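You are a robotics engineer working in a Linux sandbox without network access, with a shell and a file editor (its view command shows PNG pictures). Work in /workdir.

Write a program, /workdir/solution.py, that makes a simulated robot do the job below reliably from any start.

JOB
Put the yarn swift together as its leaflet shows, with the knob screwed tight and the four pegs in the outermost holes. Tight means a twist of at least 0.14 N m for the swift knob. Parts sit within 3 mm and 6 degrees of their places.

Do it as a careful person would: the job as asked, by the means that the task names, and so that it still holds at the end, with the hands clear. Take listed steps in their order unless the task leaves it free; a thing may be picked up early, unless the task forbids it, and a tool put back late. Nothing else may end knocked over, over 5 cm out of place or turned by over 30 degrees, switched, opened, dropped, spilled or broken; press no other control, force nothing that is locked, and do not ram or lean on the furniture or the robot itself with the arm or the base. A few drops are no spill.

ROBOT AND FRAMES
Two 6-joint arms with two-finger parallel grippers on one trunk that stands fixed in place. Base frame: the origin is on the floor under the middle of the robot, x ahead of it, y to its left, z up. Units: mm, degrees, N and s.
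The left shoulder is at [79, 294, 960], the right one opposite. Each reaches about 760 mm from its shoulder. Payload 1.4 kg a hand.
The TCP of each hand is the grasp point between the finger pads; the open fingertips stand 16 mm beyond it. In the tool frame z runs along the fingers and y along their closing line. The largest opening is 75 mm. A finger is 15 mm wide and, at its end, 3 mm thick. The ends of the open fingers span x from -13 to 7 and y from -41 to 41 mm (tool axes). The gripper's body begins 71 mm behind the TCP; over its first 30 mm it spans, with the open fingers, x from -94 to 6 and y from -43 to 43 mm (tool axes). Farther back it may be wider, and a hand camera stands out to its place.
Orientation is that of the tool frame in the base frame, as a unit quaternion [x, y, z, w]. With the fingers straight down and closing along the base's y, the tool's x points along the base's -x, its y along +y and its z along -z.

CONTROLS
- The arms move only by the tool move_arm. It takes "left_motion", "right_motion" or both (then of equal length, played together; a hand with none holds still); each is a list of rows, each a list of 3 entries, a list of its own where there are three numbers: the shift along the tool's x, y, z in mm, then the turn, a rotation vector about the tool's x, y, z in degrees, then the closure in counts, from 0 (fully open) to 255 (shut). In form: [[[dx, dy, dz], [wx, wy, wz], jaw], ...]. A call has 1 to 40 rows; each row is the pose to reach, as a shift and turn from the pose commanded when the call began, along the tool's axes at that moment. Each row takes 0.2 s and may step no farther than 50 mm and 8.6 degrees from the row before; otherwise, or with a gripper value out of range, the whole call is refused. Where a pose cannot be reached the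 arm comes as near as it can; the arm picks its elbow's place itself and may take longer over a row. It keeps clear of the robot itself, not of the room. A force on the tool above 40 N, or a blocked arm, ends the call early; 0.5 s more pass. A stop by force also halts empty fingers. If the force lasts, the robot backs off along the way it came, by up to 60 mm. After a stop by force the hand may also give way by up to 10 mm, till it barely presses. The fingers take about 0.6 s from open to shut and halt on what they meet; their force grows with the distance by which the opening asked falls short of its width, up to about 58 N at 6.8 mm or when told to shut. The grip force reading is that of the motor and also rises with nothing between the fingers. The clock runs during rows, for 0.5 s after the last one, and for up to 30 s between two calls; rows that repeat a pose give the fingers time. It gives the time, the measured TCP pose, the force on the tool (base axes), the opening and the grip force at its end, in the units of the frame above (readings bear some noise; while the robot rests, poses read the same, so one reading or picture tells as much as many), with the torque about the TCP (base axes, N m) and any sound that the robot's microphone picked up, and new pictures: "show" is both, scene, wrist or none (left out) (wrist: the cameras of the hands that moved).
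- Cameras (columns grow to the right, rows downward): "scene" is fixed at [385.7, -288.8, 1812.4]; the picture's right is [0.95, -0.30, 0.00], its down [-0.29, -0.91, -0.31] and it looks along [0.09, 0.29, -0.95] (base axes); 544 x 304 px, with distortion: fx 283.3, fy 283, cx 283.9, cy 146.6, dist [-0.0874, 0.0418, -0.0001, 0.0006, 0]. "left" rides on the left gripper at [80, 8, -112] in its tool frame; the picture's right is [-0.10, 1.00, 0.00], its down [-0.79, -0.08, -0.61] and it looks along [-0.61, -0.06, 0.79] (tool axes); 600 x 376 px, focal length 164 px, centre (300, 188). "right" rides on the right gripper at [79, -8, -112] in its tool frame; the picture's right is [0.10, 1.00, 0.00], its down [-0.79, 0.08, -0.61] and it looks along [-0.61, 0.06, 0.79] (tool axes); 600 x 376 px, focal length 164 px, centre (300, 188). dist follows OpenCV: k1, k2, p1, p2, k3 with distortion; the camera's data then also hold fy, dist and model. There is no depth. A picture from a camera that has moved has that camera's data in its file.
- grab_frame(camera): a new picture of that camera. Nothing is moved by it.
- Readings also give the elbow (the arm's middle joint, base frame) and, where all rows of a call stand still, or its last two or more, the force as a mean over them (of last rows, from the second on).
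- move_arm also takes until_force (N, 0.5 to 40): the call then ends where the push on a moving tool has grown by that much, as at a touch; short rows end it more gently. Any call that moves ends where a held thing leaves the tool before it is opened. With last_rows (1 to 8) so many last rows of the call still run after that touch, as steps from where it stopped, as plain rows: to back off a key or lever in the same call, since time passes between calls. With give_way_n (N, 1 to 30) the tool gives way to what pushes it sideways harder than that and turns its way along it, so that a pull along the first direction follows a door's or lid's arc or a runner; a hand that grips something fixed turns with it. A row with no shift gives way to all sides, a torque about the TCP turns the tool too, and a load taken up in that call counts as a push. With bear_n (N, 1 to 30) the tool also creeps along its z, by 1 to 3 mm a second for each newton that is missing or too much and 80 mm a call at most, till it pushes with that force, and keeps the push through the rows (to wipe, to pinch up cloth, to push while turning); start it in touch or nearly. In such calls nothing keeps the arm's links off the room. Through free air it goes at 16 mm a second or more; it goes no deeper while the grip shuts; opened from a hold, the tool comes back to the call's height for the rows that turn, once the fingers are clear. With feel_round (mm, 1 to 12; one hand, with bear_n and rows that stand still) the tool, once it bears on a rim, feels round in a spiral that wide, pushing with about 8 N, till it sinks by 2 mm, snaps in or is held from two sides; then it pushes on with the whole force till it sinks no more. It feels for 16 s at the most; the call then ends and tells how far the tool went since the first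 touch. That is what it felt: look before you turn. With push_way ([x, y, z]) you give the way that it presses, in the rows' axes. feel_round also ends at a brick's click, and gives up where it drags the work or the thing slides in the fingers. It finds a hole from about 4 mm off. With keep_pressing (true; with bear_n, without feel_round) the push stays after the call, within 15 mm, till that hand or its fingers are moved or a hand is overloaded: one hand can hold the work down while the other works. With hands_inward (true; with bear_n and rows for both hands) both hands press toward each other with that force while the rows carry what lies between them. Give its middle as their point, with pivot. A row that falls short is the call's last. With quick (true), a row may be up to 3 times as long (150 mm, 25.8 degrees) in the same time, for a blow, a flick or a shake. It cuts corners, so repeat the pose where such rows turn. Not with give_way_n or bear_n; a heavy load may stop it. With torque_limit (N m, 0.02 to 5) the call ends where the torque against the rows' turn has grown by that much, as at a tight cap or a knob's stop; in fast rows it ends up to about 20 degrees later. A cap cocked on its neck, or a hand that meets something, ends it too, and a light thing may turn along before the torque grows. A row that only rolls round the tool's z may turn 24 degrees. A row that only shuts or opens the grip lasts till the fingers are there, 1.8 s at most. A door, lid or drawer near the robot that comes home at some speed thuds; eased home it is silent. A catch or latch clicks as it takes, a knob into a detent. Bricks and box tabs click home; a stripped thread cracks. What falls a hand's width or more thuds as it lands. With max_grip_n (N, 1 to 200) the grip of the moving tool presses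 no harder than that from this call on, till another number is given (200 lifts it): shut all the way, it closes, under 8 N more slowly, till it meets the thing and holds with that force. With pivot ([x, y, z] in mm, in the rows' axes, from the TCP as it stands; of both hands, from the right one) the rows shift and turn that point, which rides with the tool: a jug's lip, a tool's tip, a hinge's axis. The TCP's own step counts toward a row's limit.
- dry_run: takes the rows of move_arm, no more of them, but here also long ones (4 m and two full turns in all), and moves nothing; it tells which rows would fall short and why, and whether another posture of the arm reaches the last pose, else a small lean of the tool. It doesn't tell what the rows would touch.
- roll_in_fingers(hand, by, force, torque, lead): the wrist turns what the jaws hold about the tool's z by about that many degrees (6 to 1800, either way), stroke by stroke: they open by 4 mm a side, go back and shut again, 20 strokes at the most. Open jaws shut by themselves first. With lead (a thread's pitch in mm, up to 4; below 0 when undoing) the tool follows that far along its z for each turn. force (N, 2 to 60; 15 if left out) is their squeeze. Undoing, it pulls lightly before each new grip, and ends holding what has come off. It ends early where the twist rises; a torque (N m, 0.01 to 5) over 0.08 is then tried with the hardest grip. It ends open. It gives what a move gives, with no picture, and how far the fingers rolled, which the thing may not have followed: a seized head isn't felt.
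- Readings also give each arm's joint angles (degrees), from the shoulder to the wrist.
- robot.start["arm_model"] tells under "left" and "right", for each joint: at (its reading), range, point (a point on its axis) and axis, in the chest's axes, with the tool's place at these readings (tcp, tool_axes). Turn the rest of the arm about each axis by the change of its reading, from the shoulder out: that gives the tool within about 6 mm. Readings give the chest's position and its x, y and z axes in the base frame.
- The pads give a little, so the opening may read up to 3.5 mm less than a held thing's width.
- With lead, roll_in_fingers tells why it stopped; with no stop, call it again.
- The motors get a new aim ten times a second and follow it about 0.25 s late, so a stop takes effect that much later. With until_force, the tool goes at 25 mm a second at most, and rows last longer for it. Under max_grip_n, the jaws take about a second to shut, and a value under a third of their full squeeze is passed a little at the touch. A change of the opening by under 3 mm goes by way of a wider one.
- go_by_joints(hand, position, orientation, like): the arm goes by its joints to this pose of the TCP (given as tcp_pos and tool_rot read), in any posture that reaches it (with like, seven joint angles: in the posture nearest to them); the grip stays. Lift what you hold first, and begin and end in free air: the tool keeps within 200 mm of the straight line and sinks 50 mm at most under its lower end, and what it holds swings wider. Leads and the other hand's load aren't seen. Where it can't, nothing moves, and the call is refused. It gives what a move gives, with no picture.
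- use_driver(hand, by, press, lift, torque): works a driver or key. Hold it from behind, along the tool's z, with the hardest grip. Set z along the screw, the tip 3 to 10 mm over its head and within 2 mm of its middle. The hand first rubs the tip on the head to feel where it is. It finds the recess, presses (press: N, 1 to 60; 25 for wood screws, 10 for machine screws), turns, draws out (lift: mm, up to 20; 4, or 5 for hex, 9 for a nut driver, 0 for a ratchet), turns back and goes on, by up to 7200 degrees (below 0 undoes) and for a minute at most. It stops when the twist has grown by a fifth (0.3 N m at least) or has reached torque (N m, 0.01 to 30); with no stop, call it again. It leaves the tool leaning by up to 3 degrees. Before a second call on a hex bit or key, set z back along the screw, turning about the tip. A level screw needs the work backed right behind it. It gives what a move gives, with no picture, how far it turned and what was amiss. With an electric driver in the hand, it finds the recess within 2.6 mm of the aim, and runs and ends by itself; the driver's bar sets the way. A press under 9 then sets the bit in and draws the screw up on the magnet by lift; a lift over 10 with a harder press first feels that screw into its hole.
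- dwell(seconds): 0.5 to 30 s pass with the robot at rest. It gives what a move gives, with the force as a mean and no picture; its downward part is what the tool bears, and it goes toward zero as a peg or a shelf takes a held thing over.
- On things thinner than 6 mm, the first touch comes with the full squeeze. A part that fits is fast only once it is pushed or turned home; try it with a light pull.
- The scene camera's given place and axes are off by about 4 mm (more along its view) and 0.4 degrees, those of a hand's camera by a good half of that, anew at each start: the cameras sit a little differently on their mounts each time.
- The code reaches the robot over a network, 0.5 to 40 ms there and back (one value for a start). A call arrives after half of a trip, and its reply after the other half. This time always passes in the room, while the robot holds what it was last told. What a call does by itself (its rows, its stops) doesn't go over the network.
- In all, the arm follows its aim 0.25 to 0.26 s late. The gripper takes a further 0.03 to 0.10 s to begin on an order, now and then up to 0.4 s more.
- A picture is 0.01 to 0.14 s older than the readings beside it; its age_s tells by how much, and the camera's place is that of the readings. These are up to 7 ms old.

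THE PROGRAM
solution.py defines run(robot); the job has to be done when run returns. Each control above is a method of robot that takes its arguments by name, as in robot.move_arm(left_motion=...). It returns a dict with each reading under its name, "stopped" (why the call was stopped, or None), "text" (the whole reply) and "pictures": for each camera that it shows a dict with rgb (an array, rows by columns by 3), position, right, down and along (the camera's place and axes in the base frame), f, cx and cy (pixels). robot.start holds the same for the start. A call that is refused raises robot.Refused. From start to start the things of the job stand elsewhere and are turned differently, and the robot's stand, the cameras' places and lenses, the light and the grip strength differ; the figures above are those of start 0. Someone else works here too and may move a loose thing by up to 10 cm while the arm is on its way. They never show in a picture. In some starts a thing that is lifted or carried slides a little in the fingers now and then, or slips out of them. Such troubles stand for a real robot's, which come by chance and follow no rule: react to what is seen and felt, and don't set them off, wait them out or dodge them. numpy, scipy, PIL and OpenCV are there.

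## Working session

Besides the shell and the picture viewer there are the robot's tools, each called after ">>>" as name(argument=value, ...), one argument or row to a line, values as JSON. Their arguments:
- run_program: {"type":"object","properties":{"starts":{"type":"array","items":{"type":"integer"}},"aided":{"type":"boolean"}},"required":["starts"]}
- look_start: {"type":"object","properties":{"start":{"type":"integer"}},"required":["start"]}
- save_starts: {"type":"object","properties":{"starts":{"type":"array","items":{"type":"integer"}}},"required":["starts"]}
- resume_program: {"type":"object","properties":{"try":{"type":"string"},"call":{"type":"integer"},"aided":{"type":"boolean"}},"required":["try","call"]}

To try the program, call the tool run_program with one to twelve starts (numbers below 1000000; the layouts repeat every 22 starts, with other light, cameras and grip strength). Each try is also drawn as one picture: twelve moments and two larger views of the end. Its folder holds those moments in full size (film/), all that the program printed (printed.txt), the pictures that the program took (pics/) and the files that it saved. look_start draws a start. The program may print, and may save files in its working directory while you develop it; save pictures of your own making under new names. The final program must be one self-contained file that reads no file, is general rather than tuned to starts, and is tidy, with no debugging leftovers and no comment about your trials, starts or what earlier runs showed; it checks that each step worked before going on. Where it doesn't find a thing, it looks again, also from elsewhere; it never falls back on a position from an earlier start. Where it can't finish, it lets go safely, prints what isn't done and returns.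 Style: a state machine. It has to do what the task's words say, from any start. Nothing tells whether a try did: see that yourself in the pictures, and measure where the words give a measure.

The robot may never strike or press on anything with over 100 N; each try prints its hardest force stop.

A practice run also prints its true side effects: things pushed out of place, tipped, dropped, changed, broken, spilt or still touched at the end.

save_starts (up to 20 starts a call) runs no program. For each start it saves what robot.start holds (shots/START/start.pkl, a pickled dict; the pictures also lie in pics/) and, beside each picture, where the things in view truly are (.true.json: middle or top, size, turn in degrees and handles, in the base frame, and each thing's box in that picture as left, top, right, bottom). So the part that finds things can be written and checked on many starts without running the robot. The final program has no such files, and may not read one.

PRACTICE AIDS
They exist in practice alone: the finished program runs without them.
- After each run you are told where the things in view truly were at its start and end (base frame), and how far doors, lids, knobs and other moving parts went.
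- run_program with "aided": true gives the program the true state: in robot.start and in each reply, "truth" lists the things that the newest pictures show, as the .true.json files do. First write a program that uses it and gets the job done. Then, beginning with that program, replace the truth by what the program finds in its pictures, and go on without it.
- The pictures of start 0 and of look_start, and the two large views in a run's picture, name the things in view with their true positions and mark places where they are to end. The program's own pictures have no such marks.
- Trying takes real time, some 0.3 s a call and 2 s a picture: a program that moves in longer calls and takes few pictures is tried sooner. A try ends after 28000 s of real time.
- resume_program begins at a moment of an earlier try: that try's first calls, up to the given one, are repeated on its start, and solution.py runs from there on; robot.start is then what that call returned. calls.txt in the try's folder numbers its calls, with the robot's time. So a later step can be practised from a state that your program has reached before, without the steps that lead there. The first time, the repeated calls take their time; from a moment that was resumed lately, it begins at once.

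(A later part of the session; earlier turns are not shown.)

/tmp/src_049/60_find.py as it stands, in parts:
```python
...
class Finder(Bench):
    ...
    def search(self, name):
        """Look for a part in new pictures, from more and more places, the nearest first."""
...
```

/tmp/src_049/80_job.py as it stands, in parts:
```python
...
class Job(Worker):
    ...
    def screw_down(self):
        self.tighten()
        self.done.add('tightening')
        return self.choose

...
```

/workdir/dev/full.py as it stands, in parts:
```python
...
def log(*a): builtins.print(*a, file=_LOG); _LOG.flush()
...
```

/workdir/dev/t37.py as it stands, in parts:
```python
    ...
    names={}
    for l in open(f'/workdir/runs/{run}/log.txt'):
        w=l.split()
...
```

```bash
cd /workdir && cat src/80_job.py; cat dev/head.py dev/full.py
```

```text
# -------------------------------------------------------------------------------------- the job

STACK = dict(foot=0, spacer=20, lower=42, upper=42, washer=60, knob=72)
ANY_YAW = np.arange(0, 360, 15.)
EASY = 5.5
TRIES = 10


class Job(Worker):
    """The leaflet's steps as a state machine: each state is a method that returns the next one."""

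    def __init__(self, robot):
        super().__init__(robot)
        self.done, self.failures, self.moves = set(), collections.Counter(), collections.Counter()
        self.step, self.trouble = 'survey', None
        self.plan = self.holder = self.place = None

    def run(self):
        state = self.begin
        while state:
            try:
                state = state()
            except (Trouble, self.robot.Refused) as trouble:
                self.trouble = trouble
                self.failures[self.step] += 1
                spare = TRIES - self.failures[self.step]
                state = self.recover if spare > 0 else self.give_up if spare > -4 else None
        if self.left_to_do():
            print(f'Not done: {", ".join(self.left_to_do())}; {self.trouble}.')

    def left_to_do(self):
        return [step for step in ('survey', *STACK, 'tightening', *PEGS, 'inspection') if step not in self.done]

    def mouth(self):
        """How far over its seat the present part meets the bolt or the hole."""
        return PIN if self.step in PEGS else BOLT_TIP - STACK[self.step] - NOTCH.get(self.step, 0)

    def seat(self):
        return self.holder.world() @ self.place

    def seated(self, part):
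        """The present part on its seat; the knob may be at any height of the thread, the lower arm at any yaw."""
        if self.step == 'knob':
            return above(self.seat(), np.clip(part.T[2, 3] - STACK['knob'], 0, self.mouth()))
        if self.step == 'lower':
            return self.on_bolt(STACK['lower'], bearing(part.world()[:3, 0]))
        return self.seat()

    def seats(self):
        """Where the present part may go: what it would ride on, its pose on that, and a cost."""
        base, lower, upper = (self.things[name] for name in ('base', 'lower', 'upper'))
        if self.step in PEGS:
            taken = [self.things[peg].world()[:3, 3] for peg in PEGS if peg in self.done]
            return [(arm, pose(spin(Z, yaw), (x, 0, arm.shape.height - PIN)), 0)
                    for arm in (lower, upper) for x in (-OUTER_HOLE, OUTER_HOLE) for yaw in ANY_YAW
                    if all(norm(apply(arm.world(), X * x) - place) > 20 for place in taken)]
        if self.step in ('foot', 'upper'):
            return [(base if self.step == 'foot' else lower, pose(spin(Z, yaw)), 0) for yaw in (90, 270)]
        if self.step == 'lower':
            aside = 105 if upper.world()[1, 3] > 0 else 75
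            return [(base, inv(base.world()) @ self.on_bolt(STACK['lower'], yaw), abs(wrap(yaw - aside, 180)) / 5)
                    for yaw in ANY_YAW if self.arms_clear(np.array([yaw]))]
        return [(base, pose(spin(Z, yaw), Z * STACK[self.step]), 0) for yaw in ANY_YAW]

    def arms_clear(self, yaws):
        """Whether the crossed arms pass everything that isn't part of the swift at these yaws."""
        base, arms = self.things['base'], [self.things['lower'], self.things['upper']]
        cross = self.on_bolt(STACK['lower'], np.r_[yaws, yaws + 90])
        own = self.riders(base) + arms
        return self.gaps(apply(cross, SHAPES['lower'].hull()), own).min() > 6

    def planned(self):
        """Work out how to take the present part to a seat; tells whether there is a way."""
        holders, places, costs = zip(*self.seats())
        seats = np.array([holder.world() @ place for holder, place in zip(holders, places)])
        lift = self.mouth() + NOTCH.get(self.step, 0) + 10
        self.plan = self.best_plan(self.things[self.step], seats, lift, np.array(costs), self.failures[self.step] // 2 * 3)
        if self.plan:
            self.holder, self.place = holders[self.plan.seat], places[self.plan.seat]
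        return self.plan is not None

    def skew(self):
        """By how much the arms have to turn to lie over the feet."""
        lower, upper = self.things['lower'], self.things['upper']
        play = wrap(bearing(upper.T[:3, 0]), 90) if upper.parent is lower else 0
        return -wrap(bearing(lower.T[:3, 0]) + play / 2, 90)

    def may_turn(self, angle):
        return self.arms_clear(bearing(self.things['lower'].world()[:3, 0]) + np.linspace(0, angle, 2 + int(abs(angle) / 3)))

    def turn_by(self, angle):
        lower = self.things['lower']
        for _ in range(6):
            before = bearing(lower.T[:3, 0])
            self.turn_arms(angle)
            angle -= wrap(bearing(lower.T[:3, 0]) - before)
            if abs(angle) < 8:
                return

    def entered(self, hand):
        """Whether the held part has got onto the bolt or into its hole."""
        miss = self.miss(hand, self.seat)
        return norm(miss[:2]) < 5 and miss[2] < self.mouth() - 5

    def regain(self, part):
        """Look for a lost part from above: first where it was, with what it rides on, then everywhere."""
        bottom = part.lineage()[-1]
        hand = self.hands[int(part.world()[1, 3] < 0)]
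        riders = self.riders(bottom)
        for _ in itertools.islice(self.overlook(hand), 1, 2):
            for sigma in ((6, 6, 0, 0, 0, 4), (35, 35, 0, 0, 0, 18)) if len(riders) > 1 else ():
                fit = self.look(hand, bottom, sigma)
                if fit and fit.match(*riders) > .6:
                    if fit.shown(part) < 5 or fit.match(part) > .35:
                        return
                    bottom = part
                    break
        self.search(next(name for name, thing in self.things.items() if thing is bottom))

    # The states

    def begin(self):
        self.survey()
        self.done.add('survey')
        return self.choose

    def choose(self):
        """Go on with the first step that isn't done."""
        if not self.left_to_do():
            return self.withdraw
        self.step = self.left_to_do()[0]
        return dict(survey=self.begin, tightening=self.screw_down, inspection=self.inspect).get(self.step, self.fetch)

    def fetch(self):
        if self.step not in self.things:
            self.search(self.step)
        if not self.planned() or self.plan.cost > EASY + 7 * self.moves[self.step]:
            return self.bring_in_reach
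        self.pick(self.plan)
        return self.insert

    def bring_in_reach(self):
        """Turn the arms out of the way, or draw a far bar nearer."""
        lower, part, plan = self.things['lower'], self.things[self.step], self.plan
        self.moves[self.step] += 1
        if self.moves[self.step] < 6:
            now = lower.T
            for angle in sorted(self.skew() + np.arange(-90, 91, 22.5), key=lambda a: abs(a) - 40 * (a == self.skew())):
                if 'lower' in self.done and abs(angle) > 8 and self.may_turn(angle):
                    lower.T = now @ pose(spin(Z, angle))
                    helps, lower.T = self.planned() and (plan is None or self.plan.cost < plan.cost - 3), now
                    if helps and (self.plan.cost < EASY or not part.shape.boxes):
                        self.turn_by(angle)
                        return self.fetch
            if part.shape.boxes and self.pull(part):
                return self.fetch
        if plan is None:
            raise Trouble(f'no hand can take the {self.step} to its place')
        return self.fetch

    def insert(self):
        hand = self.plan.hand
        if self.step in PEGS:
            self.plug(hand, self.seat, self.holder)
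        elif self.step == 'knob':
            self.catch_thread(hand, self.mouth())
        else:
            self.thread(hand, self.seat, self.mouth())
        self.let_go(hand, self.holder)
        return self.verify

    def verify(self):
        """See that the part sits where it belongs now that it is let go."""
        hand, part = self.plan.hand, self.plan.part
        part.put(self.seated(part), self.holder, (.6, .6, .8, .7, .7, 1))
        with self.rocking(self.holder):
            self.sight(hand, part, (1, 1, 4, 1, 1, 2))
        self.leave(hand, part)
        if norm((part.world() - self.seated(part))[:3, 3]) > 4.5 or lean(part.T) > 6:
            raise Trouble(f'the {self.step} does not sit right')
        part.put(self.seated(part), self.holder, (.6, .6, .3, *[.7 * (self.step in PEGS)] * 2, 0))
        self.done.add(self.step)
        return self.choose

    def screw_down(self):
        self.tighten()
        self.done.add('tightening')
        return self.choose

    def inspect(self):
        """Turn the arms over the feet and look the swift over from both sides."""
        for _ in range(4):
            if abs(self.skew()) < 1.7:
                break
            self.turn_arms(self.skew())
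        views = [view for hand in self.hands for view in itertools.islice(self.overlook(hand), 1, 2)]
        self.find_feet(views)
        fit = Fit(views, list(self.things.values()), (2,))
        for name in ('foot', 'lower', 'upper', 'knob', *PEGS):
            if fit.shown(self.things[name]) > 8 and fit.match(self.things[name]) < .3:
                raise Trouble(f'the {name} does not show in its place')
        if abs(self.skew()) > 3:
            raise Trouble('the arms do not lie over the feet')
        self.done.add('inspection')
        return self.choose

    def recover(self):
        """After a trouble: go on with a part that is still held, else draw back and find what is lost."""
        lost = self.trouble.part if isinstance(self.trouble, Lost) else None
        for hand in self.hands:
            part = hand.load
            if part and hand.width < part.shape.width - 6:
                part.put(upright(above(part.world(), BOARD_TOP - part.world()[2, 3])), None, 0)
                hand.load, lost = None, part
            elif part and self.failures[self.step] % 2 and lost is None:
                return self.insert
            elif part and self.entered(hand):
                self.let_go(hand, self.holder)
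                return self.verify
            elif part and self.step in PEGS:
                return self.insert
            elif part:
                self.put_back(hand)
                lost = part
            self.back_off(hand)
        if lost:
            self.regain(lost)
        return self.choose

    def withdraw(self):
        for hand in self.hands:
            self.park(hand)

    def give_up(self):
        """Leave a held part on the bolt or in its hole if it has got that far, else put it back."""
        for hand in self.hands:
            part = hand.load
            if part and self.entered(hand):
                self.let_go(hand, self.holder)
                self.leave(hand, part)
            elif part:
                self.put_back(hand)
            self.back_off(hand)
        return self.withdraw


def run(robot):
    Job(robot).run()
# ---- development harness (never part of the final file)
import pickle, json, os, io, sys, time
np.set_printoptions(linewidth=220, suppress=True, precision=2)
_G = globals()
class _P(pickle.Pickler):
    def persistent_id(self, o):
        if isinstance(o, type) and _G.get(o.__name__) is o and o.__module__ == _G['Node'].__module__: return ('cls', o.__name__)
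        if isinstance(o, Rec): return ('robot',)
    def reducer_override(self, o):
        t = type(o)
        if _G.get(t.__name__) is t and t.__module__ == _G['Node'].__module__ and not isinstance(o, (Rec, BaseException)):
            return object.__new__, (t,), o.__dict__
        return NotImplemented
class _U(pickle.Unpickler):
    def persistent_load(self, p):
        return _G[p[1]] if p[0] == 'cls' else self.robot
def save_state(obj, name):
    with open(name, 'wb') as f: _P(f).dump(obj)
def load_state(name, robot):
    u = _U(open(name, 'rb')); u.robot = robot; return u.load()
def _pack(r):
    r = dict(r)
    r['pictures'] = {k: dict(p, rgb=cv2.imencode('.png', p['rgb'])[1]) for k, p in (r.get('pictures') or {}).items()}
    return r
def _unpack(r):
    r = dict(r)
    r['pictures'] = {k: dict(p, rgb=cv2.imdecode(p['rgb'], 1)) for k, p in r['pictures'].items()}
    return r
class Rec:
    "records all replies; counts calls"
    def __init__(self, robot, n=0):
        self.r, self.start, self.Refused, self.n, self.last = robot, robot.start, robot.Refused, n, robot.start
        self.f = open('replies.pkl', 'wb'); pickle.dump((n, 'start', {}, _pack(robot.start)), self.f); self.truth = {}; self.spent = {}
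    def __getattr__(self, name):
        def call(**kw):
            t0 = time.time(); r = getattr(self.r, name)(**kw); self.n += 1; self.last = r; self.spent[name] = self.spent.get(name, 0) + time.time() - t0
            pickle.dump((self.n, name, kw, _pack(r)), self.f); self.f.flush()
            for t in r.get('truth') or []: self.truth[t['name']] = t
            if r.get('stopped'): print('  STOP', self.n, r['text'][:300])
            return r
        return call
def read_replies(path):
    out = []
    with open(path, 'rb') as f:
        try:
            while True: out.append(pickle.load(f))
        except EOFError: return out
class Replay(Rec):
    class Refused(Exception): pass
    def __init__(self, path, n=0):
        self.log = {x[0]: x for x in read_replies(path)}; self.n = max(n, min(self.log)); self.start = self.last = _unpack(self.log[self.n][3]); self.truth = {}
    def __getattr__(self, name):
        def call(**kw):
            self.n += 1
            if self.n not in self.log or self.log[self.n][1] != name: raise SystemExit(f'replay ends at {self.n} {name}')
            self.last = _unpack(self.log[self.n][3])
            for t in self.last.get('truth') or []: self.truth[t['name']] = t
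            return self.last
        return call
def overlay(view, things, z=2):
    im = view.rgb.copy(); im[view.hidden > 0] *= .8
    im = cv2.resize(im.astype(np.uint8)[:, :, ::-1], None, fx=z, fy=z, interpolation=cv2.INTER_CUBIC)
    e = view.edges(things)
    if len(e['uv']):
        off, sc = view.measure(e, 2); good = ((abs(off) < 1) & (sc > .25)).any(1)
        for p, g in zip(e['uv'], good):
            cv2.circle(im, tuple(np.round(((p + .5) * z - .5) * 16).astype(int)), 9, (0, 255, 0) if g else (0, 0, 255), -1, cv2.LINE_AA, 4)
    return im
OVERLAY = [None]
def draw_fit(f):
    if OVERLAY[0] is not None:
        os.makedirs(OVERLAY[0][1], exist_ok=True)
        cv2.imwrite(f'{OVERLAY[0][1]}/{OVERLAY[0][0].n:04d}.jpg', overlay(f.views[-1], f.things)[::-1, ::-1], [1, 92])
_keep = Fit.keep
def _keep2(self):
    _keep(self)
    if not isinstance(self.views[0], FingerView): draw_fit(self)
Fit.keep = _keep2
def true_things(s):
    T = {}
    for ss in (s % 22, s % 22 + 22):
        for c in ('scene', 'left', 'right'):
            p = f'/workdir/shots/{ss}/pics/000_{c}.true.json'
            if os.path.exists(p):
                for t in json.load(open(p))['things']: T.setdefault((t['name'], round(t['centre'][0]) if t['name'] == 'swift arm' else 0), t)
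    return T
def things_from_truth(s):
    T = true_things(s)
    lo = min((t for t in T.values() if t['name'] == 'swift arm'), key=lambda t: t['centre'][0])
    c = np.array(lo['centre']) + [-65, -30, -9]; th = {}
    B = th['board'] = Node(pose(spin(Z, -90), c), None, 0, 'board')
    th['rack'] = Node(shift((-255, -50, 0)), B, 0, 'rack')
    th['base'] = Node(pose(spin(Z, -45), c + [-50, 0, 0]), None, ON_PLANE, 'base')
    th['lower'] = Node(pose(spin(Z, -90), c + [65, 30, 0]), None, ON_PLANE, 'lower')
    th['upper'] = Node(pose(spin(Z, -90), c + [126, -30, 0]), None, ON_PLANE, 'upper')
    for i in range(4): th[f'peg{i}'] = Node(shift((-180 - 50 * i, -50, 4)), B, (.3, .3, 0, 1, 1, 0), 'peg')
    for t in T.values():
        n = t['name'].split()[-1]
        if n in ('foot', 'spacer', 'washer', 'knob'):
            th[n] = Node(pose(spin(Z, t['yaw']), (*t['centre'][:2], t['centre'][2] - SHAPES[n].height / 2)), None, ON_PLANE if not t['tilt'] else (2, 2, 2, 15, 15, 1), n)
    return th
def start_number():
    return int(os.getcwd().split('start')[-1])
def tw(T): return untwist(T).round(2)
Hand.bias = np.zeros(6)
import builtins, traceback
_LOG = open('log.txt', 'w')
def log(*a): builtins.print(*a, file=_LOG); _LOG.flush()
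def say(*a): builtins.print(*a); log(*a)
def _true(self, part, c):
    ts = [t for t in self.robot.last.get('truth') or [] if t['name'].split()[-1] == part.kind or t['name'] == 'swift arm' and part.kind == ('upper' if t['tilt'] > 90 else 'lower')]
    if not ts: return ''
    t = min(ts, key=lambda t: norm(t['centre'] - c)); return f" TRUE d{(c - t['centre']).round(1)} y{t['yaw']:.0f} t{t['tilt']}"
LOOK = Bench.look
def _look(self, hand, part=None, *a, **kw):
    f = LOOK(self, hand, part, *a, **kw); fr = sys._getframe(1); part = part or hand.load
    if fr.f_code.co_name == 'sight': fr = fr.f_back
    o = f"{self.robot.n:4d} {hand.side[0]} {fr.f_code.co_name:9s} " + ('FAIL' if f is None else f'{f.match(*f.things):.2f}') + f" {hand.T[:3,3].round(0)} F{hand.force.round(0)} w{hand.width}"
    if part is not None and f is not None and part in f.things:
        W = part.world(); c = apply(W, Z * part.shape.height / 2)
        o += f" {part.kind} {f.match(part):.2f}/{f.shown(part):.0f} {c.round(1)} y{bearing(W[:3,0]):.1f} t{lean(W):.1f}" + _true(self, part, c)
    if hand.load and fr.f_code.co_name != 'pick' and self.holder: o += f" miss{untwist(inv(self.holder.world()) @ hand.load.world() @ inv(self.place)).round(1)[3:]}{(apply(inv(self.holder.world()), hand.load.world()[:3,3]) - self.place[:3,3]).round(1)}"
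    log(o); return f
Bench.look = _look
def desc(p):
    if p is None: return 'NONE'
    G=p.grasp; return f"{p.part.kind} {p.hand.side[0]} c{p.cost:4.1f} off{G[0,3]:4.0f} z{G[2,3]:.0f} pitch{np.degrees(np.arcsin(-G[2,0])):3.0f} roll{np.degrees(np.arcsin(G[2,1])):3.0f} seat{p.seat:2d}"
def _t(self): return self.robot.last.get('t') or self.robot.__dict__.get('tt', 0)
def _state(name):
    old = getattr(Job, name)
    def state(self):
        if name in ('choose', 'insert', 'recover'):
            v, t = self.view, self.trouble; self.view = None
            self.trouble = None; self.saved = (name, str(t), getattr(t, 'part', None)); save_state(self, f'state_{self.robot.n}.pkl'); self.view, self.trouble = v, t
        if name != 'choose': log(f'== {self.robot.n} t{_t(self)} {name} {self.step}')
        try: return old(self)
        except (Trouble, self.robot.Refused) as e:
            say(f'!! {self.robot.n} {self.step}/{name}: {str(e)[:150]}', [f.name for f in traceback.extract_tb(e.__traceback__)[2:5]]); raise
        finally:
            if name == 'begin' and 'board' in self.things: log(report(self, start_number()))
    setattr(Job, name, state)
for _n in 'begin choose fetch bring_in_reach insert verify screw_down inspect recover withdraw give_up'.split(): _state(_n)
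def _note(cls, name, f):
    old = getattr(cls, name)
    def m(self, *a, **k):
        r = old(self, *a, **k); log(f'{self.robot.n:4d}   {name}', f(self, r, *a)); return r
    setattr(cls, name, m)
_note(Job, 'planned', lambda s, r: desc(s.plan))
_note(Worker, 'wiggle', lambda s, r, h, seat, *a: f'{s.miss(h, seat)[:3].round(1)} F{h.force}')
_note(Worker, 'feel', lambda s, r, h, seat, *a: f'{s.miss(h, seat)[:3].round(1)} F{h.force}')
_note(Worker, 'stroke', lambda s, r, *a: r) if 0 else 0
_note(Worker, 'turn_arms', lambda s, r, a: f"{a:.0f} skew {s.skew():.1f}")
_note(Finder, 'find', lambda s, r, n, *a: f"{n} {r} " + (f"{s.things[n].T[:3,3].round(0)} y{bearing(s.things[n].T[:3,0]):.0f} t{lean(s.things[n].T):.0f}" if r else ''))
_send = Hand.send
def send(self, *a, **k):
    _send(self, *a, **k); self.robot.tt = self.robot.last['t']; fr = sys._getframe(1)
    while fr.f_code.co_name in ('follow', 'trace', 'line', 'grip', 'rise'): fr = fr.f_back
    snd = [l for l in self.robot.last['text'].split('\n') if not l.startswith(('left', 'right', 'chest', 't:')) and l.strip()]
    if snd: log(f'{self.robot.n:4d}   {fr.f_code.co_name} TEXT', str(snd)[:200])
    if fr.f_code.co_name == 'tighten' and 'push' not in k and self.width < 40: log(f'{self.robot.n:4d}   twist {self.torque[2]} F{self.force}')
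Hand.send = send
def report(b, s):
    th = things_from_truth(s); B = b.things['board'].T; W = th['board'].T @ inv(B)
    o = f'board {(B[:2,3]-th["board"].T[:2,3]).round(0)} {bearing(B[:3,0])+90:.1f} '
    for n in BARS + DISCS:
        if n not in b.things: o += f'| {n} NONE '; continue
        if n not in th: o += f'| {n} ?? '; continue
        c = lambda T: apply(T, Z * min(SHAPES[n].height, 22) / 2)
        d = c(W @ b.things[n].world()) - c(th[n].world())
        if norm(d) > 2.5: o += f'| {n} {d.round(0)} '
        if lean(b.things[n].T) > 2: o += f'({n} {lean(b.things[n].T):.0f}) '
    return o
RESUME = None
_note(Worker, 'pull', lambda s, r, p: r)
def run(robot):
    if RESUME:
        path = RESUME[start_number()]
        n = int(path.split('_')[-1].split('.')[0]); robot = Rec(robot, n); b = load_state('/workdir/runs/' + path, robot)
        b.__dict__.setdefault('moves', collections.Counter())
        name, text, part = b.saved; b.trouble = Lost(part) if part else Trouble(text); b.begin = getattr(b, name)
    else:
        robot = Rec(robot); b = Job(robot)
    OVERLAY[0] = (robot, 'ov'); t = time.time()
    b.run(); say('END', b.left_to_do(), dict(b.failures), f'real {time.time() - t:.0f} cpu {time.process_time():.0f}')
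_note(Worker, 'let_down', lambda s, r, h, seat, g: f'{g} {s.miss(h, seat)[:3].round(1)} F{h.force}')
```

```bash
cd /workdir && for d in runs/04[0-9]_* runs/03[5-9]_*; do if [ -f $d/log.txt ]; then grep -H '^!!' $d/log.txt | sed 's#runs/##; s#/log.txt##' | cut -c1-170; fi; done | grep -v 'foot/insert: the foot does not go' | head -90; ls runs | awk -F_ '{print $1}' | uniq -c | tail -20
```

```text
043_start21:!! 45 spacer/fetch: the spacer lies elsewhere ['pick']
043_start21:!! 48 spacer/fetch: the spacer is not where it was ['pick', 'sight']
043_start4:!! 423 inspection/inspect: the arms do not lie over the feet []
044_start10:!! 420 inspection/inspect: the foot does not show in its place []
044_start11:!! 417 inspection/inspect: the arms do not lie over the feet []
044_start13:!! 158 upper/verify: the upper does not sit right []
044_start15:!! 505 peg4/verify: the peg4 does not sit right []
044_start15:!! 519 peg4/insert: the left arm cannot reach that far ['plug', 'approach', 'hover']
044_start15:!! 541 peg4/insert: the left arm cannot reach that far ['plug', 'approach', 'hover']
044_start15:!! 545 peg4/insert: the peg is not where it was ['plug', 'approach', 'hover']
044_start15:!! 578 peg4/recover: the peg4 is not to be found ['regain', 'search']
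044_start15:!! 603 peg4/fetch: the peg4 is not to be found ['search']
044_start15:!! 628 peg4/fetch: the peg4 is not to be found ['search']
044_start18:!! 23 foot/insert: the right arm stopped: stopped in row 10 (right hand): the held thing left the tool; the commanded pose is now the measured one ['thread', 
044_start18:!! 184 washer/fetch: the washer is not where it was ['pick', 'sight']
044_start18:!! 351 peg1/fetch: the peg lies elsewhere ['pick']
044_start18:!! 451 peg2/insert: the peg does not go into its hole ['plug']
044_start18:!! 508 peg2/insert: the peg does not go into its hole ['plug']
044_start18:!! 529 peg2/fetch: the peg is not where it was ['pick', 'sight']
044_start18:!! 541 peg2/fetch: the peg is not where it was ['pick', 'sight']
044_start18:!! 569 peg2/recover: the peg2 is not to be found ['regain', 'search']
044_start18:!! 594 peg2/fetch: the peg2 is not to be found ['search']
044_start18:!! 619 peg2/fetch: the peg2 is not to be found ['search']
044_start5:!! 102 upper/bring_in_reach: the upper is not where it was ['m', 'pull', 'sight']
044_start5:!! 171 knob/fetch: the knob is not where it was ['pick', 'sight']
044_start5:!! 189 knob/fetch: the knob is not where it was ['pick', 'sight']
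044_start5:!! 207 knob/fetch: the knob is not where it was ['pick', 'sight']
044_start5:!! 225 knob/fetch: the knob is not where it was ['pick', 'sight']
044_start5:!! 243 knob/fetch: the knob is not where it was ['pick', 'sight']
044_start5:!! 261 knob/fetch: the knob is not where it was ['pick', 'sight']
044_start5:!! 279 knob/fetch: the knob is not where it was ['pick', 'sight']
044_start6:!! 165 knob/fetch: the knob is not where it was ['pick', 'sight']
044_start7:!! 20 foot/fetch: the foot is not where it was ['pick', 'sight']
044_start7:!! 43 foot/insert: the right arm stopped: stopped in row 8 (right hand): the held thing left the tool; the commanded pose is now the measured one ['thread', 'a
044_start7:!! 551 inspection/inspect: the arms do not lie over the feet []
045_start1:!! 169 knob/fetch: the knob lies elsewhere ['pick']
045_start1:!! 172 knob/fetch: the knob lies elsewhere ['pick']
045_start1:!! 178 knob/fetch: the knob lies elsewhere ['pick']
045_start1:!! 424 peg4/insert: the peg does not go into its hole ['plug']
045_start1:!! 437 peg4/insert: the peg does not go into its hole ['plug']
045_start1:!! 441 peg4/fetch: the peg lies elsewhere ['pick']
045_start1:!! 443 peg4/fetch: the peg lies elsewhere ['pick']
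045_start1:!! 445 peg4/fetch: the peg lies elsewhere ['pick']
045_start1:!! 447 peg4/fetch: the peg lies elsewhere ['pick']
045_start1:!! 449 peg4/fetch: the peg lies elsewhere ['pick']
045_start15:!! 122 upper/fetch: the upper is not where it was ['pick']
045_start15:!! 149 upper/insert: the upper is not where it was ['thread', 'approach', 'hover']
045_start15:!! 151 upper/recover: the left arm cannot reach that far ['set_down', 'put_back', 'line']
045_start15:!! 155 upper/insert: the upper is not where it was ['thread', 'approach', 'hover']
045_start15:!! 157 upper/recover: the left arm cannot reach that far ['set_down', 'put_back', 'line']
045_start15:!! 161 upper/insert: the upper is not where it was ['thread', 'approach', 'hover']
045_start15:!! 163 upper/recover: the left arm cannot reach that far ['set_down', 'put_back', 'line']
045_start15:!! 165 upper/give_up: the left arm cannot reach that far ['set_down', 'put_back', 'line']
045_start18:!! 119 upper/insert: the left arm stopped: stopped in row 9 (left hand): the held thing left the tool; the commanded pose is now the measured one ['thread', '
045_start18:!! 166 washer/fetch: the washer is not where it was ['pick', 'sight']
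045_start18:!! 288 knob/insert: the knob does not catch the thread ['catch_thread']
045_start18:!! 357 knob/insert: the knob does not catch the thread ['catch_thread']
045_start18:!! 627 inspection/inspect: the peg4 does not show in its place []
045_start19:!! 534 peg4/insert: the peg does not go into its hole ['plug']
045_start19:!! 547 peg4/insert: the peg does not go into its hole ['plug']
045_start19:!! 551 peg4/fetch: the peg lies elsewhere ['pick']
045_start19:!! 560 peg4/fetch: the peg lies elsewhere ['pick']
045_start19:!! 564 peg4/fetch: the peg lies elsewhere ['pick']
045_start19:!! 566 peg4/fetch: the peg lies elsewhere ['pick']
045_start19:!! 568 peg4/fetch: the peg lies elsewhere ['pick']
045_start2:!! 222 knob/insert: the knob does not catch the thread ['catch_thread']
045_start2:!! 277 knob/insert: the knob does not catch the thread ['catch_thread']
045_start20:!! 475 inspection/inspect: the peg2 does not show in its place []
045_start37:!! 233 knob/insert: the right arm cannot reach that far ['catch_thread', 'line']
045_start7:!! 23 foot/insert: the right arm stopped: stopped in row 10 (right hand): the held thing left the tool; the commanded pose is now the measured one ['thread', '
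045_start7:!! 47 foot/insert: the right arm stopped: stopped in row 9 (right hand): the held thing left the tool; the commanded pose is now the measured one ['thread', 'a
047_start46:!! 169 knob/insert: the right arm cannot reach that far ['catch_thread', 'approach', 'hover']
047_start46:!! 171 knob/insert: the right arm cannot reach that far ['catch_thread', 'approach', 'hover']
047_start46:!! 217 knob/verify: the knob does not sit right []
047_start52:!! 447 inspection/inspect: the peg1 does not show in its place []
047_start52:!! 497 inspection/inspect: the peg2 does not show in its place []
047_start59:!! 85 foot/insert: the right arm cannot reach that far ['thread', 'sink', 'line']
047_start59:!! 87 foot/insert: the right arm cannot reach that far ['thread', 'approach', 'hover']
047_start59:!! 99 foot/fetch: the foot lies elsewhere ['pick', 'check_place']
047_start59:!! 104 foot/fetch: the foot lies elsewhere ['pick', 'check_place']
047_start59:!! 189 foot/insert: the right arm cannot reach that far ['thread', 'sink', 'line']
047_start59:!! 192 foot/insert: the right arm cannot reach that far ['thread', 'approach', 'hover']
047_start59:!! 197 foot/bring_in_reach: no hand can take the foot to its place []
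047_start59:!! 197 foot/bring_in_reach: no hand can take the foot to its place []
047_start59:!! 197 foot/bring_in_reach: no hand can take the foot to its place []
047_start59:!! 197 foot/bring_in_reach: no hand can take the foot to its place []
047_start60:!! 16 foot/fetch: the foot is not where it was ['pick', 'sight']
048_start5:!! 22 foot/insert: the right arm stopped: stopped in row 10 (right hand): the held thing left the tool; the commanded pose is now the measured one ['thread', '
049_start63:!! 88 lower/insert: the right arm stopped: stopped in row 12 (right hand): the held thing left the tool; the commanded pose is now the measured one ['thread',
049_start63:!! 454 inspection/inspect: the arms do not lie over the feet []
      1 030
     12 031
     10 032
      2 033
      1 034
      1 035
      1 036
      1 037
      2 038
      1 039
      1 040
      1 041
      1 042
      4 043
     12 044
     12 045
      1 046
     12 047
     12 048
     12 049
```

```bash
cd /workdir && ls runs/049_start81 | head -30; sed -n 1,110p runs/049_start81/log.txt | cut -c1-220; python -m pyflakes --version; python -m flake8 --version; python -m pycodestyle --version
```

```text
calls.txt
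film
film.png
log.txt
ov
pics
printed.txt
replies.pkl
solution.py
state_12.pkl
state_121.pkl
state_133.pkl
state_158.pkl
state_196.pkl
state_20.pkl
state_248.pkl
state_257.pkl
state_274.pkl
state_282.pkl
state_323.pkl
state_444.pkl
state_452.pkl
state_465.pkl
state_473.pkl
state_486.pkl
state_494.pkl
state_514.pkl
state_546.pkl
state_563.pkl
state_583.pkl
== 0 t0 begin survey
   3   find lower True [633.   3. 749.] y-90 t0
   3   find upper True [700. -57. 749.] y-90 t0
   5 l overlook  0.89 [447. 271. 969.] F[-5.  0. -2.] w75.1
   7 l overlook  0.89 [476. 171. 946.] F[ 4. -1.  0.] w75.1
  10 r overlook  0.88 [ 445. -312.  972.] F[-5. -0. -3.] w75.1
  12 r overlook  0.91 [ 477. -210.  946.] F[6. 2. 1.] w75.1
  12   find lower True [634.   2. 749.] y-90 t0
  12   find upper True [694. -58. 749.] y-90 t0
  12   find rack True [520. 227. 749.] y-90 t0
  12   find base True [ 479. -398.  749.] y-85 t0
  12   find foot True [519. -27. 749.] y-45 t0
  12   find spacer True [ 518. -179.  749.] y0 t0
  12   find knob True [ 633. -415.  749.] y-0 t0
  12   find washer True [ 419. -148.  749.] y0 t0
board [-4. -2.] -0.2 
== 12 t24.7 fetch foot
  12   planned foot r c 1.1 off -38 z19 pitch 30 roll  0 seat 0
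  14 r pick      0.95 [ 470. -357.  815.] F[0. 1. 0.] w52.1 foot 0.93/90 [ 478.6 -397.8  759. ] y-85.0 t0.0
  16 r pick      0.93 [ 473. -360.  792.] F[-4.  0.  1.] w52.1 foot 0.89/87 [ 478.4 -397.9  759. ] y-84.9 t0.0
  18 r pick      0.92 [ 475. -362.  768.] F[ 3. -0. -1.] w52.1 foot 0.88/76 [ 478.4 -397.7  759. ] y-84.9 t0.0
  20 r pick      0.94 [ 475. -362.  768.] F[-0. -0.  2.] w35.4 foot 0.87/62 [ 478.5 -397.9  759. ] y-84.9 t0.0
== 20 t53.2 insert foot
  24 r hover     0.86 [493. -52. 865.] F[ 0. -0.  0.] w35.4 foot 0.85/50 [518.7 -27.  856.4] y44.4 t0.4 miss[ 0.3 -0.2 -0.1][ 0.1 -0.  97.4]
  26 r hover     0.86 [492. -51. 848.] F[-4. -3.  0.] w35.4 foot 0.80/52 [516.7 -25.8 839.5] y44.7 t0.1 miss[ 0.  -0.1  0.3][-2.  -0.6 80.5]
  28 r hover     0.83 [492. -51. 844.] F[-2. -1. -0.] w35.4 foot 0.76/51 [517.4 -25.9 835.9] y44.7 t0.0 miss[0.  0.  0.4][-1.5 -0.2 76.9]
  30 r hover     0.83 [493. -53. 843.] F[-2. -1. -1.] w35.4 foot 0.78/51 [517.9 -27.1 834.3] y44.5 t0.1 miss[-0.1  0.   0.1][-0.2 -0.6 75.3]
  32   let_down 62.5 [ 1.2  0.6 63.7] F[-0.9 -1.1 -0.8]
  33 r sink      0.86 [494. -52. 831.] F[-1. -1. -1.] w35.4 foot 0.69/49 [519.5 -26.3 822.3] y44.4 t0.1 miss[-0.1  0.1 -0. ][ 0.5  1.  63.3]
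  34   let_down 22 [ 3.8 -2.6 63.4] F[ 0.5 -0.7  2.5]
  35 r sink      0.84 [497. -51. 831.] F[ 0. -1.  2.] w35.4 foot 0.72/51 [522.7 -24.9 822.6] y44.2 t0.9 miss[ 0.9 -0.2 -0.2][ 2.   3.2 63.6]
  37 r hover     0.84 [494. -53. 838.] F[-0. -0. -2.] w35.4 foot 0.78/51 [519.  -27.2 829.4] y44.2 t0.1 miss[ 0.   0.1 -0.1][ 0.4  0.  70.4]
  38   let_down 62.5 [ 1.2 -0.8 65.3] F[ 0.5 -0.5 -0.4]
  39 r sink      0.85 [495. -52. 833.] F[ 0. -0. -0.] w35.4 foot 0.77/51 [520.1 -26.4 824. ] y44.2 t0.1 miss[ 0.1 -0.  -0.2][ 0.7  1.4 65. ]
  40   let_down 22 [ 5.6 -0.7 63.8] F[ 0.7 -0.8  3.4]
  41 r sink      0.84 [498. -49. 831.] F[ 1. -1.  3.] w35.4 foot 0.75/51 [523.1 -23.6 822.8] y44.4 t1.1 miss[ 1.1 -0.2 -0.1][ 0.9  4.4 63.8]
  43 r hover     0.84 [494. -51. 839.] F[ 0.  0. -3.] w35.4 foot 0.79/51 [519.6 -26.  830.8] y44.4 t0.2 miss[ 0.2  0.1 -0. ][-0.2  1.4 71.8]
  45 r hover     0.84 [495. -51. 850.] F[-0.  0. -2.] w35.4 foot 0.76/50 [520.4 -25.7 841.3] y44.3 t0.4 miss[ 0.4 -0.1 -0. ][ 0.3  2.2 82.3]
  47 r hover     0.84 [494. -51. 849.] F[ 2. -1. -0.] w35.4 foot 0.74/50 [519.8 -25.6 840.7] y44.3 t0.4 miss[ 0.2 -0.3 -0.1][-0.   1.8 81.7]
  49 r hover     0.83 [493. -52. 844.] F[-3.  1.  0.] w35.4 foot 0.75/51 [518.6 -26.9 835.8] y44.5 t0.1 miss[ 0.  -0.1  0.1][-0.  -0.  76.8]
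  51   let_down 62.5 [-0.2 -0.1 63.1] F[ 1.5 -0.1  0.6]
  52 r sink      0.85 [493. -53. 831.] F[ 2. -0.  1.] w35.4 foot 0.73/49 [518.6 -26.8 821.8] y44.6 t0.1 miss[-0.1  0.1  0.3][-0.   0.  62.8]
  57   let_down 22 [-0.4 -0.  22.1] F[-0.3 -0.5 -0.2]
  58 r sink      0.78 [493. -53. 790.] F[-0. -0. -0.] w35.4 foot 0.66/52 [518.3 -27.2 781.2] y44.1 t0.3 miss[-0.2  0.1 -0.1][ 0.  -0.6 22.2]
  59 r hover     0.79 [493. -53. 790.] F[-0. -0. -0.] w35.4 foot 0.68/52 [518.2 -27.2 781.1] y44.1 t0.3 miss[-0.2  0.2 -0.1][ 0.1 -0.7 22.1]
  61 r hover     0.79 [493. -53. 787.] F[0. 0. 0.] w35.4 foot 0.64/54 [518.7 -27.  778. ] y44.1 t0.2 miss[-0.1  0.2 -0. ][ 0.2 -0.1 19. ]
  63   let_down -3 [ 1.1  0.4 10.1] F[-3.1 -1.5  4.9]
  64 r sink      0.78 [494. -52. 778.] F[-3. -2.  5.] w35.4 foot 0.57/56 [519.4 -26.6 769.4] y44.0 t0.5 miss[ 0.2 -0.5 -0.2][ 0.5  0.5 10.4]
  65   wiggle [ 0.  -1.1 10.4] F[4.7 2.4 0.3]
  66   let_down -3 [ 0.8 -0.8 10.3] F[-4.  -2.9  3.4]
  67 r sink      0.77 [494. -52. 777.] F[-4. -3.  3.] w35.4 foot 0.57/57 [519.5 -26.3 769.3] y43.9 t0.3 miss[ 0.3 -0.  -0.2][ 0.2  0.6 10.3]
  68   wiggle [-0.9 -0.4  9.9] F[2.4 0.9 2.1]
  69   let_down -3 [-0.2 -1.1 10. ] F[-3.6 -2.2  4.6]
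  70 r sink      0.76 [494. -53. 778.] F[-4. -2.  5.] w35.4 foot 0.56/57 [519.2 -27.1 769.1] y44.3 t0.3 miss[-0.2 -0.2  0.6][ 0.3  0.1 10.1]
  71   let_down 22 [-1.5  0.3 17.6] F[ 1.6  0.4 -2.3]
  72 r sink      0.81 [492. -53. 785.] F[ 2.  0. -2.] w35.4 foot 0.64/53 [517.8 -27.7 776.9] y43.8 t0.3 miss[-0.2  0.2  0.3][-0.4 -0.7 17.9]
  73 r hover     0.79 [492. -53. 785.] F[ 2.  0. -2.] w35.4 foot 0.66/53 [517.9 -27.7 777. ] y43.8 t0.3 miss[-0.2  0.3  0.3][-0.3 -0.6 18. ]
  75   let_down -3 [ 0.7  0.  10.5] F[-1.2 -1.2  3.8]
  76 r sink      0.76 [493. -52. 778.] F[-1. -1.  4.] w35.4 foot 0.53/57 [518.9 -27.  769.1] y43.4 t0.3 miss[-0.1  0.3 -0.1][-0.2  0.4 10.1]
  77   wiggle [-0.1 -0.4 10. ] F[2.2 1.5 1.4]
  78   let_down -3 [ 0.6 -0.1 10.1] F[-2.4 -1.1  5.7]
  79 r sink      0.77 [494. -53. 778.] F[-2. -1.  6.] w35.4 foot 0.57/57 [519.4 -27.5 769. ] y43.4 t0.3 miss[-0.3  0.   0.1][ 0.4  0.4 10. ]
  80   wiggle [-5.4 -2.5  2.5] F[ 5.   1.4 -1. ]
  81   let_down -3 [-2.1 -1.8  1. ] F[-1.7 -2.   2.4]
  82 r sink      0.80 [493. -55. 769.] F[-2. -2.  2.] w35.4 foot 0.65/57 [518.8 -30.4 760. ] y43.1 t0.2 miss[-0.1 -0.1  0.8][-0.4  0.2  1. ]
== 83 t147.4 verify foot
  84 r verify    0.80 [495. -54. 769.] F[-1. -1.  3.] w47.5 foot 0.67/61 [518.9 -31.3 759.3] y42.8 t0.1
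== 85 t149.4 fetch spacer
  85   planned spacer r c 0.8 off  -4 z19 pitch 30 roll  0 seat 4
  87 r pick      0.88 [ 514. -181.  816.] F[ 3.  1. -2.] w51.6 spacer 1.00/41 [ 517.5 -180.   760. ] y-0.0 t0.0
  89 r pick      0.86 [ 514. -182.  795.] F[1. 1. 1.] w51.6 spacer 1.00/42 [ 517.5 -179.8  760. ] y-0.0 t0.0
  91 r pick      0.81 [ 513. -182.  768.] F[-0. -0.  2.] w51.6 spacer 0.95/43 [ 517.5 -179.9  760. ] y-0.0 t0.0
  93 r pick      0.78 [ 513. -182.  768.] F[-1. -1.  2.] w34.6 spacer 0.97/25 [ 518. -180.  760.] y-0.0 t0.0
== 93 t159.4 insert spacer
  96 r hover     0.87 [515. -33. 871.] F[-5. -3. -1.] w34.6 spacer 0.81/22 [518.6 -30.6 863.7] y12.6 t0.9 miss[ 0.9 -0.  -0.2][-0.1  0.1 83.7]
  98 r hover     0.90 [516. -32. 860.] F[-2. -1. -0.] w34.6 spacer 0.83/23 [519.9 -29.3 852.6] y12.8 t0.1 miss[-0.  -0.1 -0. ][-0.1  1.8 72.6]
 100 r hover     0.89 [515. -32. 855.] F[2. 0. 0.] w34.6 spacer 0.88/24 [519.5 -29.3 847.3] y12.8 t0.4 miss[ 0.3 -0.2 -0. ][-0.3  1.4 67.3]
 102 r hover     0.90 [512. -34. 851.] F[-3. -2. -1.] w34.6 spacer 0.77/24 [515.7 -31.5 842.8] y12.8 t0.7 miss[-0.7  0.   0. ][-1.5 -2.9 62.8]
 104 r hover     0.88 [513. -32. 853.] F[ 0. -1. -1.] w34.6 spacer 0.74/24 [517.1 -29.7 845.5] y13.1 t0.4 miss[-0.3  0.2  0.3][-1.6 -0.9 65.5]
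 108   let_down 52.5 [ 0.  -0.6 51. ] F[-3.1 -2.9  0.3]
 109 r sink      0.88 [515. -34. 839.] F[-3. -3.  0.] w34.6 spacer 0.70/23 [518.9 -31.2 830.7] y12.5 t0.2 miss[-0.2  0.1 -0.3][ 0.7 -0.4 50.7]
 117   let_down -3 [ 0.3 -1.2 -0.8] F[-5.9 -4.8  3.7]
 118 r sink      0.85 [515. -33. 788.] F[-6. -5.  4.] w34.6 spacer 0.87/20 [519.1 -30.4 779.8] y12.8 t0.7 miss[ 0.7 -0.2  0. ][-0.5  0.4 -0.2]
== 119 t194.1 verify spacer
 120 r verify    0.85 [516. -32. 788.] F[ 0. -0.  2.] w47.5 spacer 0.89/35 [518.9 -30.3 779.9] y12.7 t0.3
== 121 t195.9 fetch lower
 121   planned lower l c10.5 off -67 z25 pitch 38 roll 15 seat17
== 121 t195.9 bring_in_reach lower
 121   pull False
== 121 t195.9 fetch lower
 121   planned lower l c10.5 off -67 z25 pitch 38 roll 15 seat17
 124 l pick      0.86 [629.  70. 812.] F[-2.  1.  0.] w45.9 lower 0.91/95 [633.1   1.9 758. ] y-90.3 t0.0
 126 l pick      0.86 [635.  67. 796.] F[-4.  1.  1.] w45.9 lower 0.84/98 [633.1   1.9 758. ] y-90.3 t0.0
 128 l pick      0.87 [630.  69. 772.] F[-3.  0.  1.] w45.9 lower 0.87/89 [633.3   2.  758. ] y-90.4 t0.0
 130 l pick      0.87 [630.  69. 772.] F[ 1. -1. -0.] w45.9 lower 0.88/88 [633.3   2.  758. ] y-90.3 t0.0
 133 l pick      0.87 [631.  69. 775.] F[-0. -1. -0.] w30.8 lower 0.82/80 [633.7   3.  759.2] y-90.8 t0.5
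== 133 t223.7 insert lower
 136 l hover     0.87 [530.  35. 875.] F[ 5. -2. -1.] w30.8 lower 0.82/78 [516.5 -29.1 858.2] y-105.0 t7.1 miss[ 4.2 -5.7 -0.2][-1.5  0.2 58.2]
 138 l hover     0.88 [533.  34. 867.] F[-6.  1. -2.] w30.8 lower 0.82/79 [517.4 -29.8 850.2] y-105.0 t0.6 miss[ 0.6  0.  -0.3][-1.3 -0.2 50.2]
 140 l hover     0.84 [536.  33. 860.] F[-0.  1. -2.] w30.8 lower 0.78/78 [520.6 -30.7 843.5] y-104.6 t0.2 miss[ 0.1 -0.1  0.2][ 1.6  1.6 43.5]
 142 l hover     0.85 [533.  35. 858.] F[ 4. -2. -1.] w30.8 lower 0.79/78 [517.3 -29.5 841.3] y-104.7 t0.6 miss[-0.2  0.5  0.1][-1.6 -0.1 41.3]
 144 l hover     0.84 [533.  35. 858.] F[ 2. -1. -2.] w30.8 lower 0.78/78 [517.2 -29.6 841.3] y-104.6 t0.5 miss[-0.1  0.5  0.2][-1.5 -0.2 41.3]
 147   let_down 30.5 [-0.1 -0.3 33.6] F[-2.5  0.6 -0.7]
 148 l sink      0.84 [534.  34. 850.] F[-2.  1. -1.] w30.5 lower 0.78/79 [518.1 -30.2 833.7] y-105.0 t0.5 miss[ 0.3 -0.3 -0.3][-0.3  0.1 33.7]
 154   let_down -3 [-0.7  0.6  2. ] F[-1.  -0.2  0.3]
 155 l sink      0.88 [534.  34. 818.] F[-1. -0.  0.] w30.5 lower 0.74/77 [519.  -30.2 802.2] y-104.6 t0.1 miss[ 0.1 -0.   0.2][0.3 0.8 2.2]
== 156 t253.0 verify lower
 157 l verify    0.87 [536.  32. 817.] F[ 2. -2.  0.] w41.6 lower 0.79/84 [517.9 -29.9 800.5] y-104.5 t0.2
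== 158 t254.6 fetch upper
 158   planned NONE
python3.13: No module named pyflakes
python3.13: No module named flake8
python3.13: No module named pycodestyle
```

```bash
cd /workdir && grep -l 'left the tool' runs/*/printed.txt runs/*/log.txt 2>/dev/null | xargs grep -H 'left the tool' | grep -v STOP | sed 's#runs/##' | grep -v printed | cut -c1-120; echo; grep -l 'left the tool' runs/*/printed.txt | sed 's#runs/##' | tr '\n' ' '; echo; ls runs | wc -l; for d in runs/0[34]*; do if [ -f $d/log.txt ]; then echo -n "$(basename $d):$(grep -c '^== .* insert' $d/log.txt) "; fi; done
```

```text
044_start18/log.txt:!! 23 foot/insert: the right arm stopped: stopped in row 10 (right hand): the held thing left the to
044_start7/log.txt:!! 43 foot/insert: the right arm stopped: stopped in row 8 (right hand): the held thing left the tool
045_start18/log.txt:!! 119 upper/insert: the left arm stopped: stopped in row 9 (left hand): the held thing left the too
045_start7/log.txt:!! 23 foot/insert: the right arm stopped: stopped in row 10 (right hand): the held thing left the too
045_start7/log.txt:!! 47 foot/insert: the right arm stopped: stopped in row 9 (right hand): the held thing left the tool
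048_start5/log.txt:!! 22 foot/insert: the right arm stopped: stopped in row 10 (right hand): the held thing left the too
049_start63/log.txt:!! 88 lower/insert: the right arm stopped: stopped in row 12 (right hand): the held thing left the t

044_start18/printed.txt 044_start7/printed.txt 045_start18/printed.txt 045_start7/printed.txt 048_start5/printed.txt 049_start63/printed.txt 
131
033_start1:12 033_start2:4 034_start2:1 035_start1:1 036_start1:1 037_start2:2 038_start3:7 038_start9:13 039_start3:1 040_start9:1 041_start2:0 042_start9:1 043_start17:10 043_start21:10 043_start3:10 043_start4:10 044_start10:10 044_start11:10 044_start12:10 044_start13:11 044_start14:10 044_start15:13 044_start16:10 044_start18:10 044_start5:5 044_start6:10 044_start7:11 044_start8:10 045_start0:10 045_start1:11 045_start15:6 045_start18:13 045_start19:13 045_start2:12 045_start20:10 045_start36:10 045_start37:11 045_start5:10 045_start7:12 045_start9:10 047_start40:10 047_start41:10 047_start45:10 047_start46:13 047_start51:10 047_start52:10 047_start54:10 047_start55:10 047_start56:10 047_start57:10 047_start59:4 047_start60:10 048_start0:1 048_start12:1 048_start15:1 048_start19:1 048_start20:1 048_start36:1 048_start37:1 048_start41:1 048_start46:1 048_start5:2 048_start55:1 048_start59:1 049_start61:10 049_start62:10 049_start63:11 049_start64:10 049_start65:10 049_start66:10 049_start67:10 049_start68:10 049_start69:10 049_start70:10 049_start71:10 049_start81:10 
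```

```bash
cd /workdir && cat > /tmp/tq.py <<'EOF'
import pickle, sys, glob, numpy as np, re
def read(path):
    out=[]
    with open(path,'rb') as f:
        try:
            while True: out.append(pickle.load(f))
        except EOFError: return out
for d in sorted(glob.glob(f'runs/{sys.argv[1]}_*')):
    L=open(d+'/log.txt').read()
    m=re.search(r'== (\d+) \S+ screw_down.*?== (\d+) ',L,re.S)
    if not m: continue
    a,b=map(int,m.groups())
    R=[r for r in read(d+'/replies.pkl') if a<r[0]<=b and r[1]=='move_arm']
    side='right' if 'right_motion' in R[-1][2] else 'left'
    tq=[(r[3][side+'_torque'][2]) for r in R if r[3][side+'_width']<36 and 'max_grip_n' not in r[2]]
    print(d[5:], side[0], 'idle med %.3f sd %.3f'%(np.median(tq[:-8]),np.std(tq[:-8])), 'last', tq[-9:])
EOF
python /tmp/tq.py 049; awk 'length>120' src/*.py | wc -l; awk 'length>120 {print FILENAME": "FNR": "length}' src/*.py
```

```text
049_start61 r idle med 0.060 sd 0.022 last [0.06, 0.12, 0.02, 0.03, 0.03, 0.1, 0.24, 0.23, 0.37]
049_start62 l idle med 0.060 sd 0.025 last [0.07, 0.07, 0.06, 0.08, 0.09, 0.24, 0.23, 0.24, 0.28]
049_start63 r idle med 0.070 sd 0.026 last [0.06, 0.06, 0.08, 0.09, 0.05, 0.07, 0.12, 0.16, 0.5]
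049_start64 r idle med 0.070 sd 0.022 last [0.09, 0.06, 0.05, 0.1, 0.08, 0.19, 0.22, 0.24, 0.28]
049_start65 l idle med 0.060 sd 0.023 last [0.07, 0.1, 0.0, 0.05, 0.14, 0.19, 0.17, 0.22, 0.25]
049_start66 l idle med 0.070 sd 0.026 last [0.08, 0.09, 0.03, 0.06, 0.06, 0.14, 0.12, 0.13, 0.27]
049_start67 r idle med 0.070 sd 0.024 last [0.05, 0.09, 0.08, 0.06, 0.05, 0.08, 0.1, 0.2, 0.45]
049_start68 r idle med 0.060 sd 0.023 last [0.06, 0.06, 0.05, 0.12, 0.15, 0.24, 0.15, 0.22, 0.35]
049_start69 r idle med 0.060 sd 0.025 last [0.08, 0.08, 0.1, 0.28, 0.21, 0.2, 0.14, 0.24, 0.37]
049_start70 r idle med 0.065 sd 0.025 last [0.03, 0.05, 0.1, 0.32, 0.21, 0.21, 0.15, 0.16, 0.35]
049_start71 r idle med 0.060 sd 0.020 last [0.07, 0.09, 0.01, 0.09, 0.08, 0.07, 0.05, 0.28, 0.36]
049_start81 l idle med 0.070 sd 0.029 last [0.09, 0.09, 0.1, 0.06, 0.08, 0.09, 0.11, 0.19, 0.5]
16
src/20_shapes.py: 78: 121
src/20_shapes.py: 103: 121
src/30_vision.py: 172: 122
src/40_hand.py: 122: 121
src/40_hand.py: 160: 124
src/50_bench.py: 18: 121
src/50_bench.py: 97: 127
src/50_bench.py: 113: 123
src/50_bench.py: 140: 131
src/60_find.py: 29: 124
src/60_find.py: 121: 127
src/60_find.py: 180: 130
src/70_skills.py: 185: 121
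src/70_skills.py: 334: 122
src/80_job.py: 77: 123
src/80_job.py: 89: 125
```

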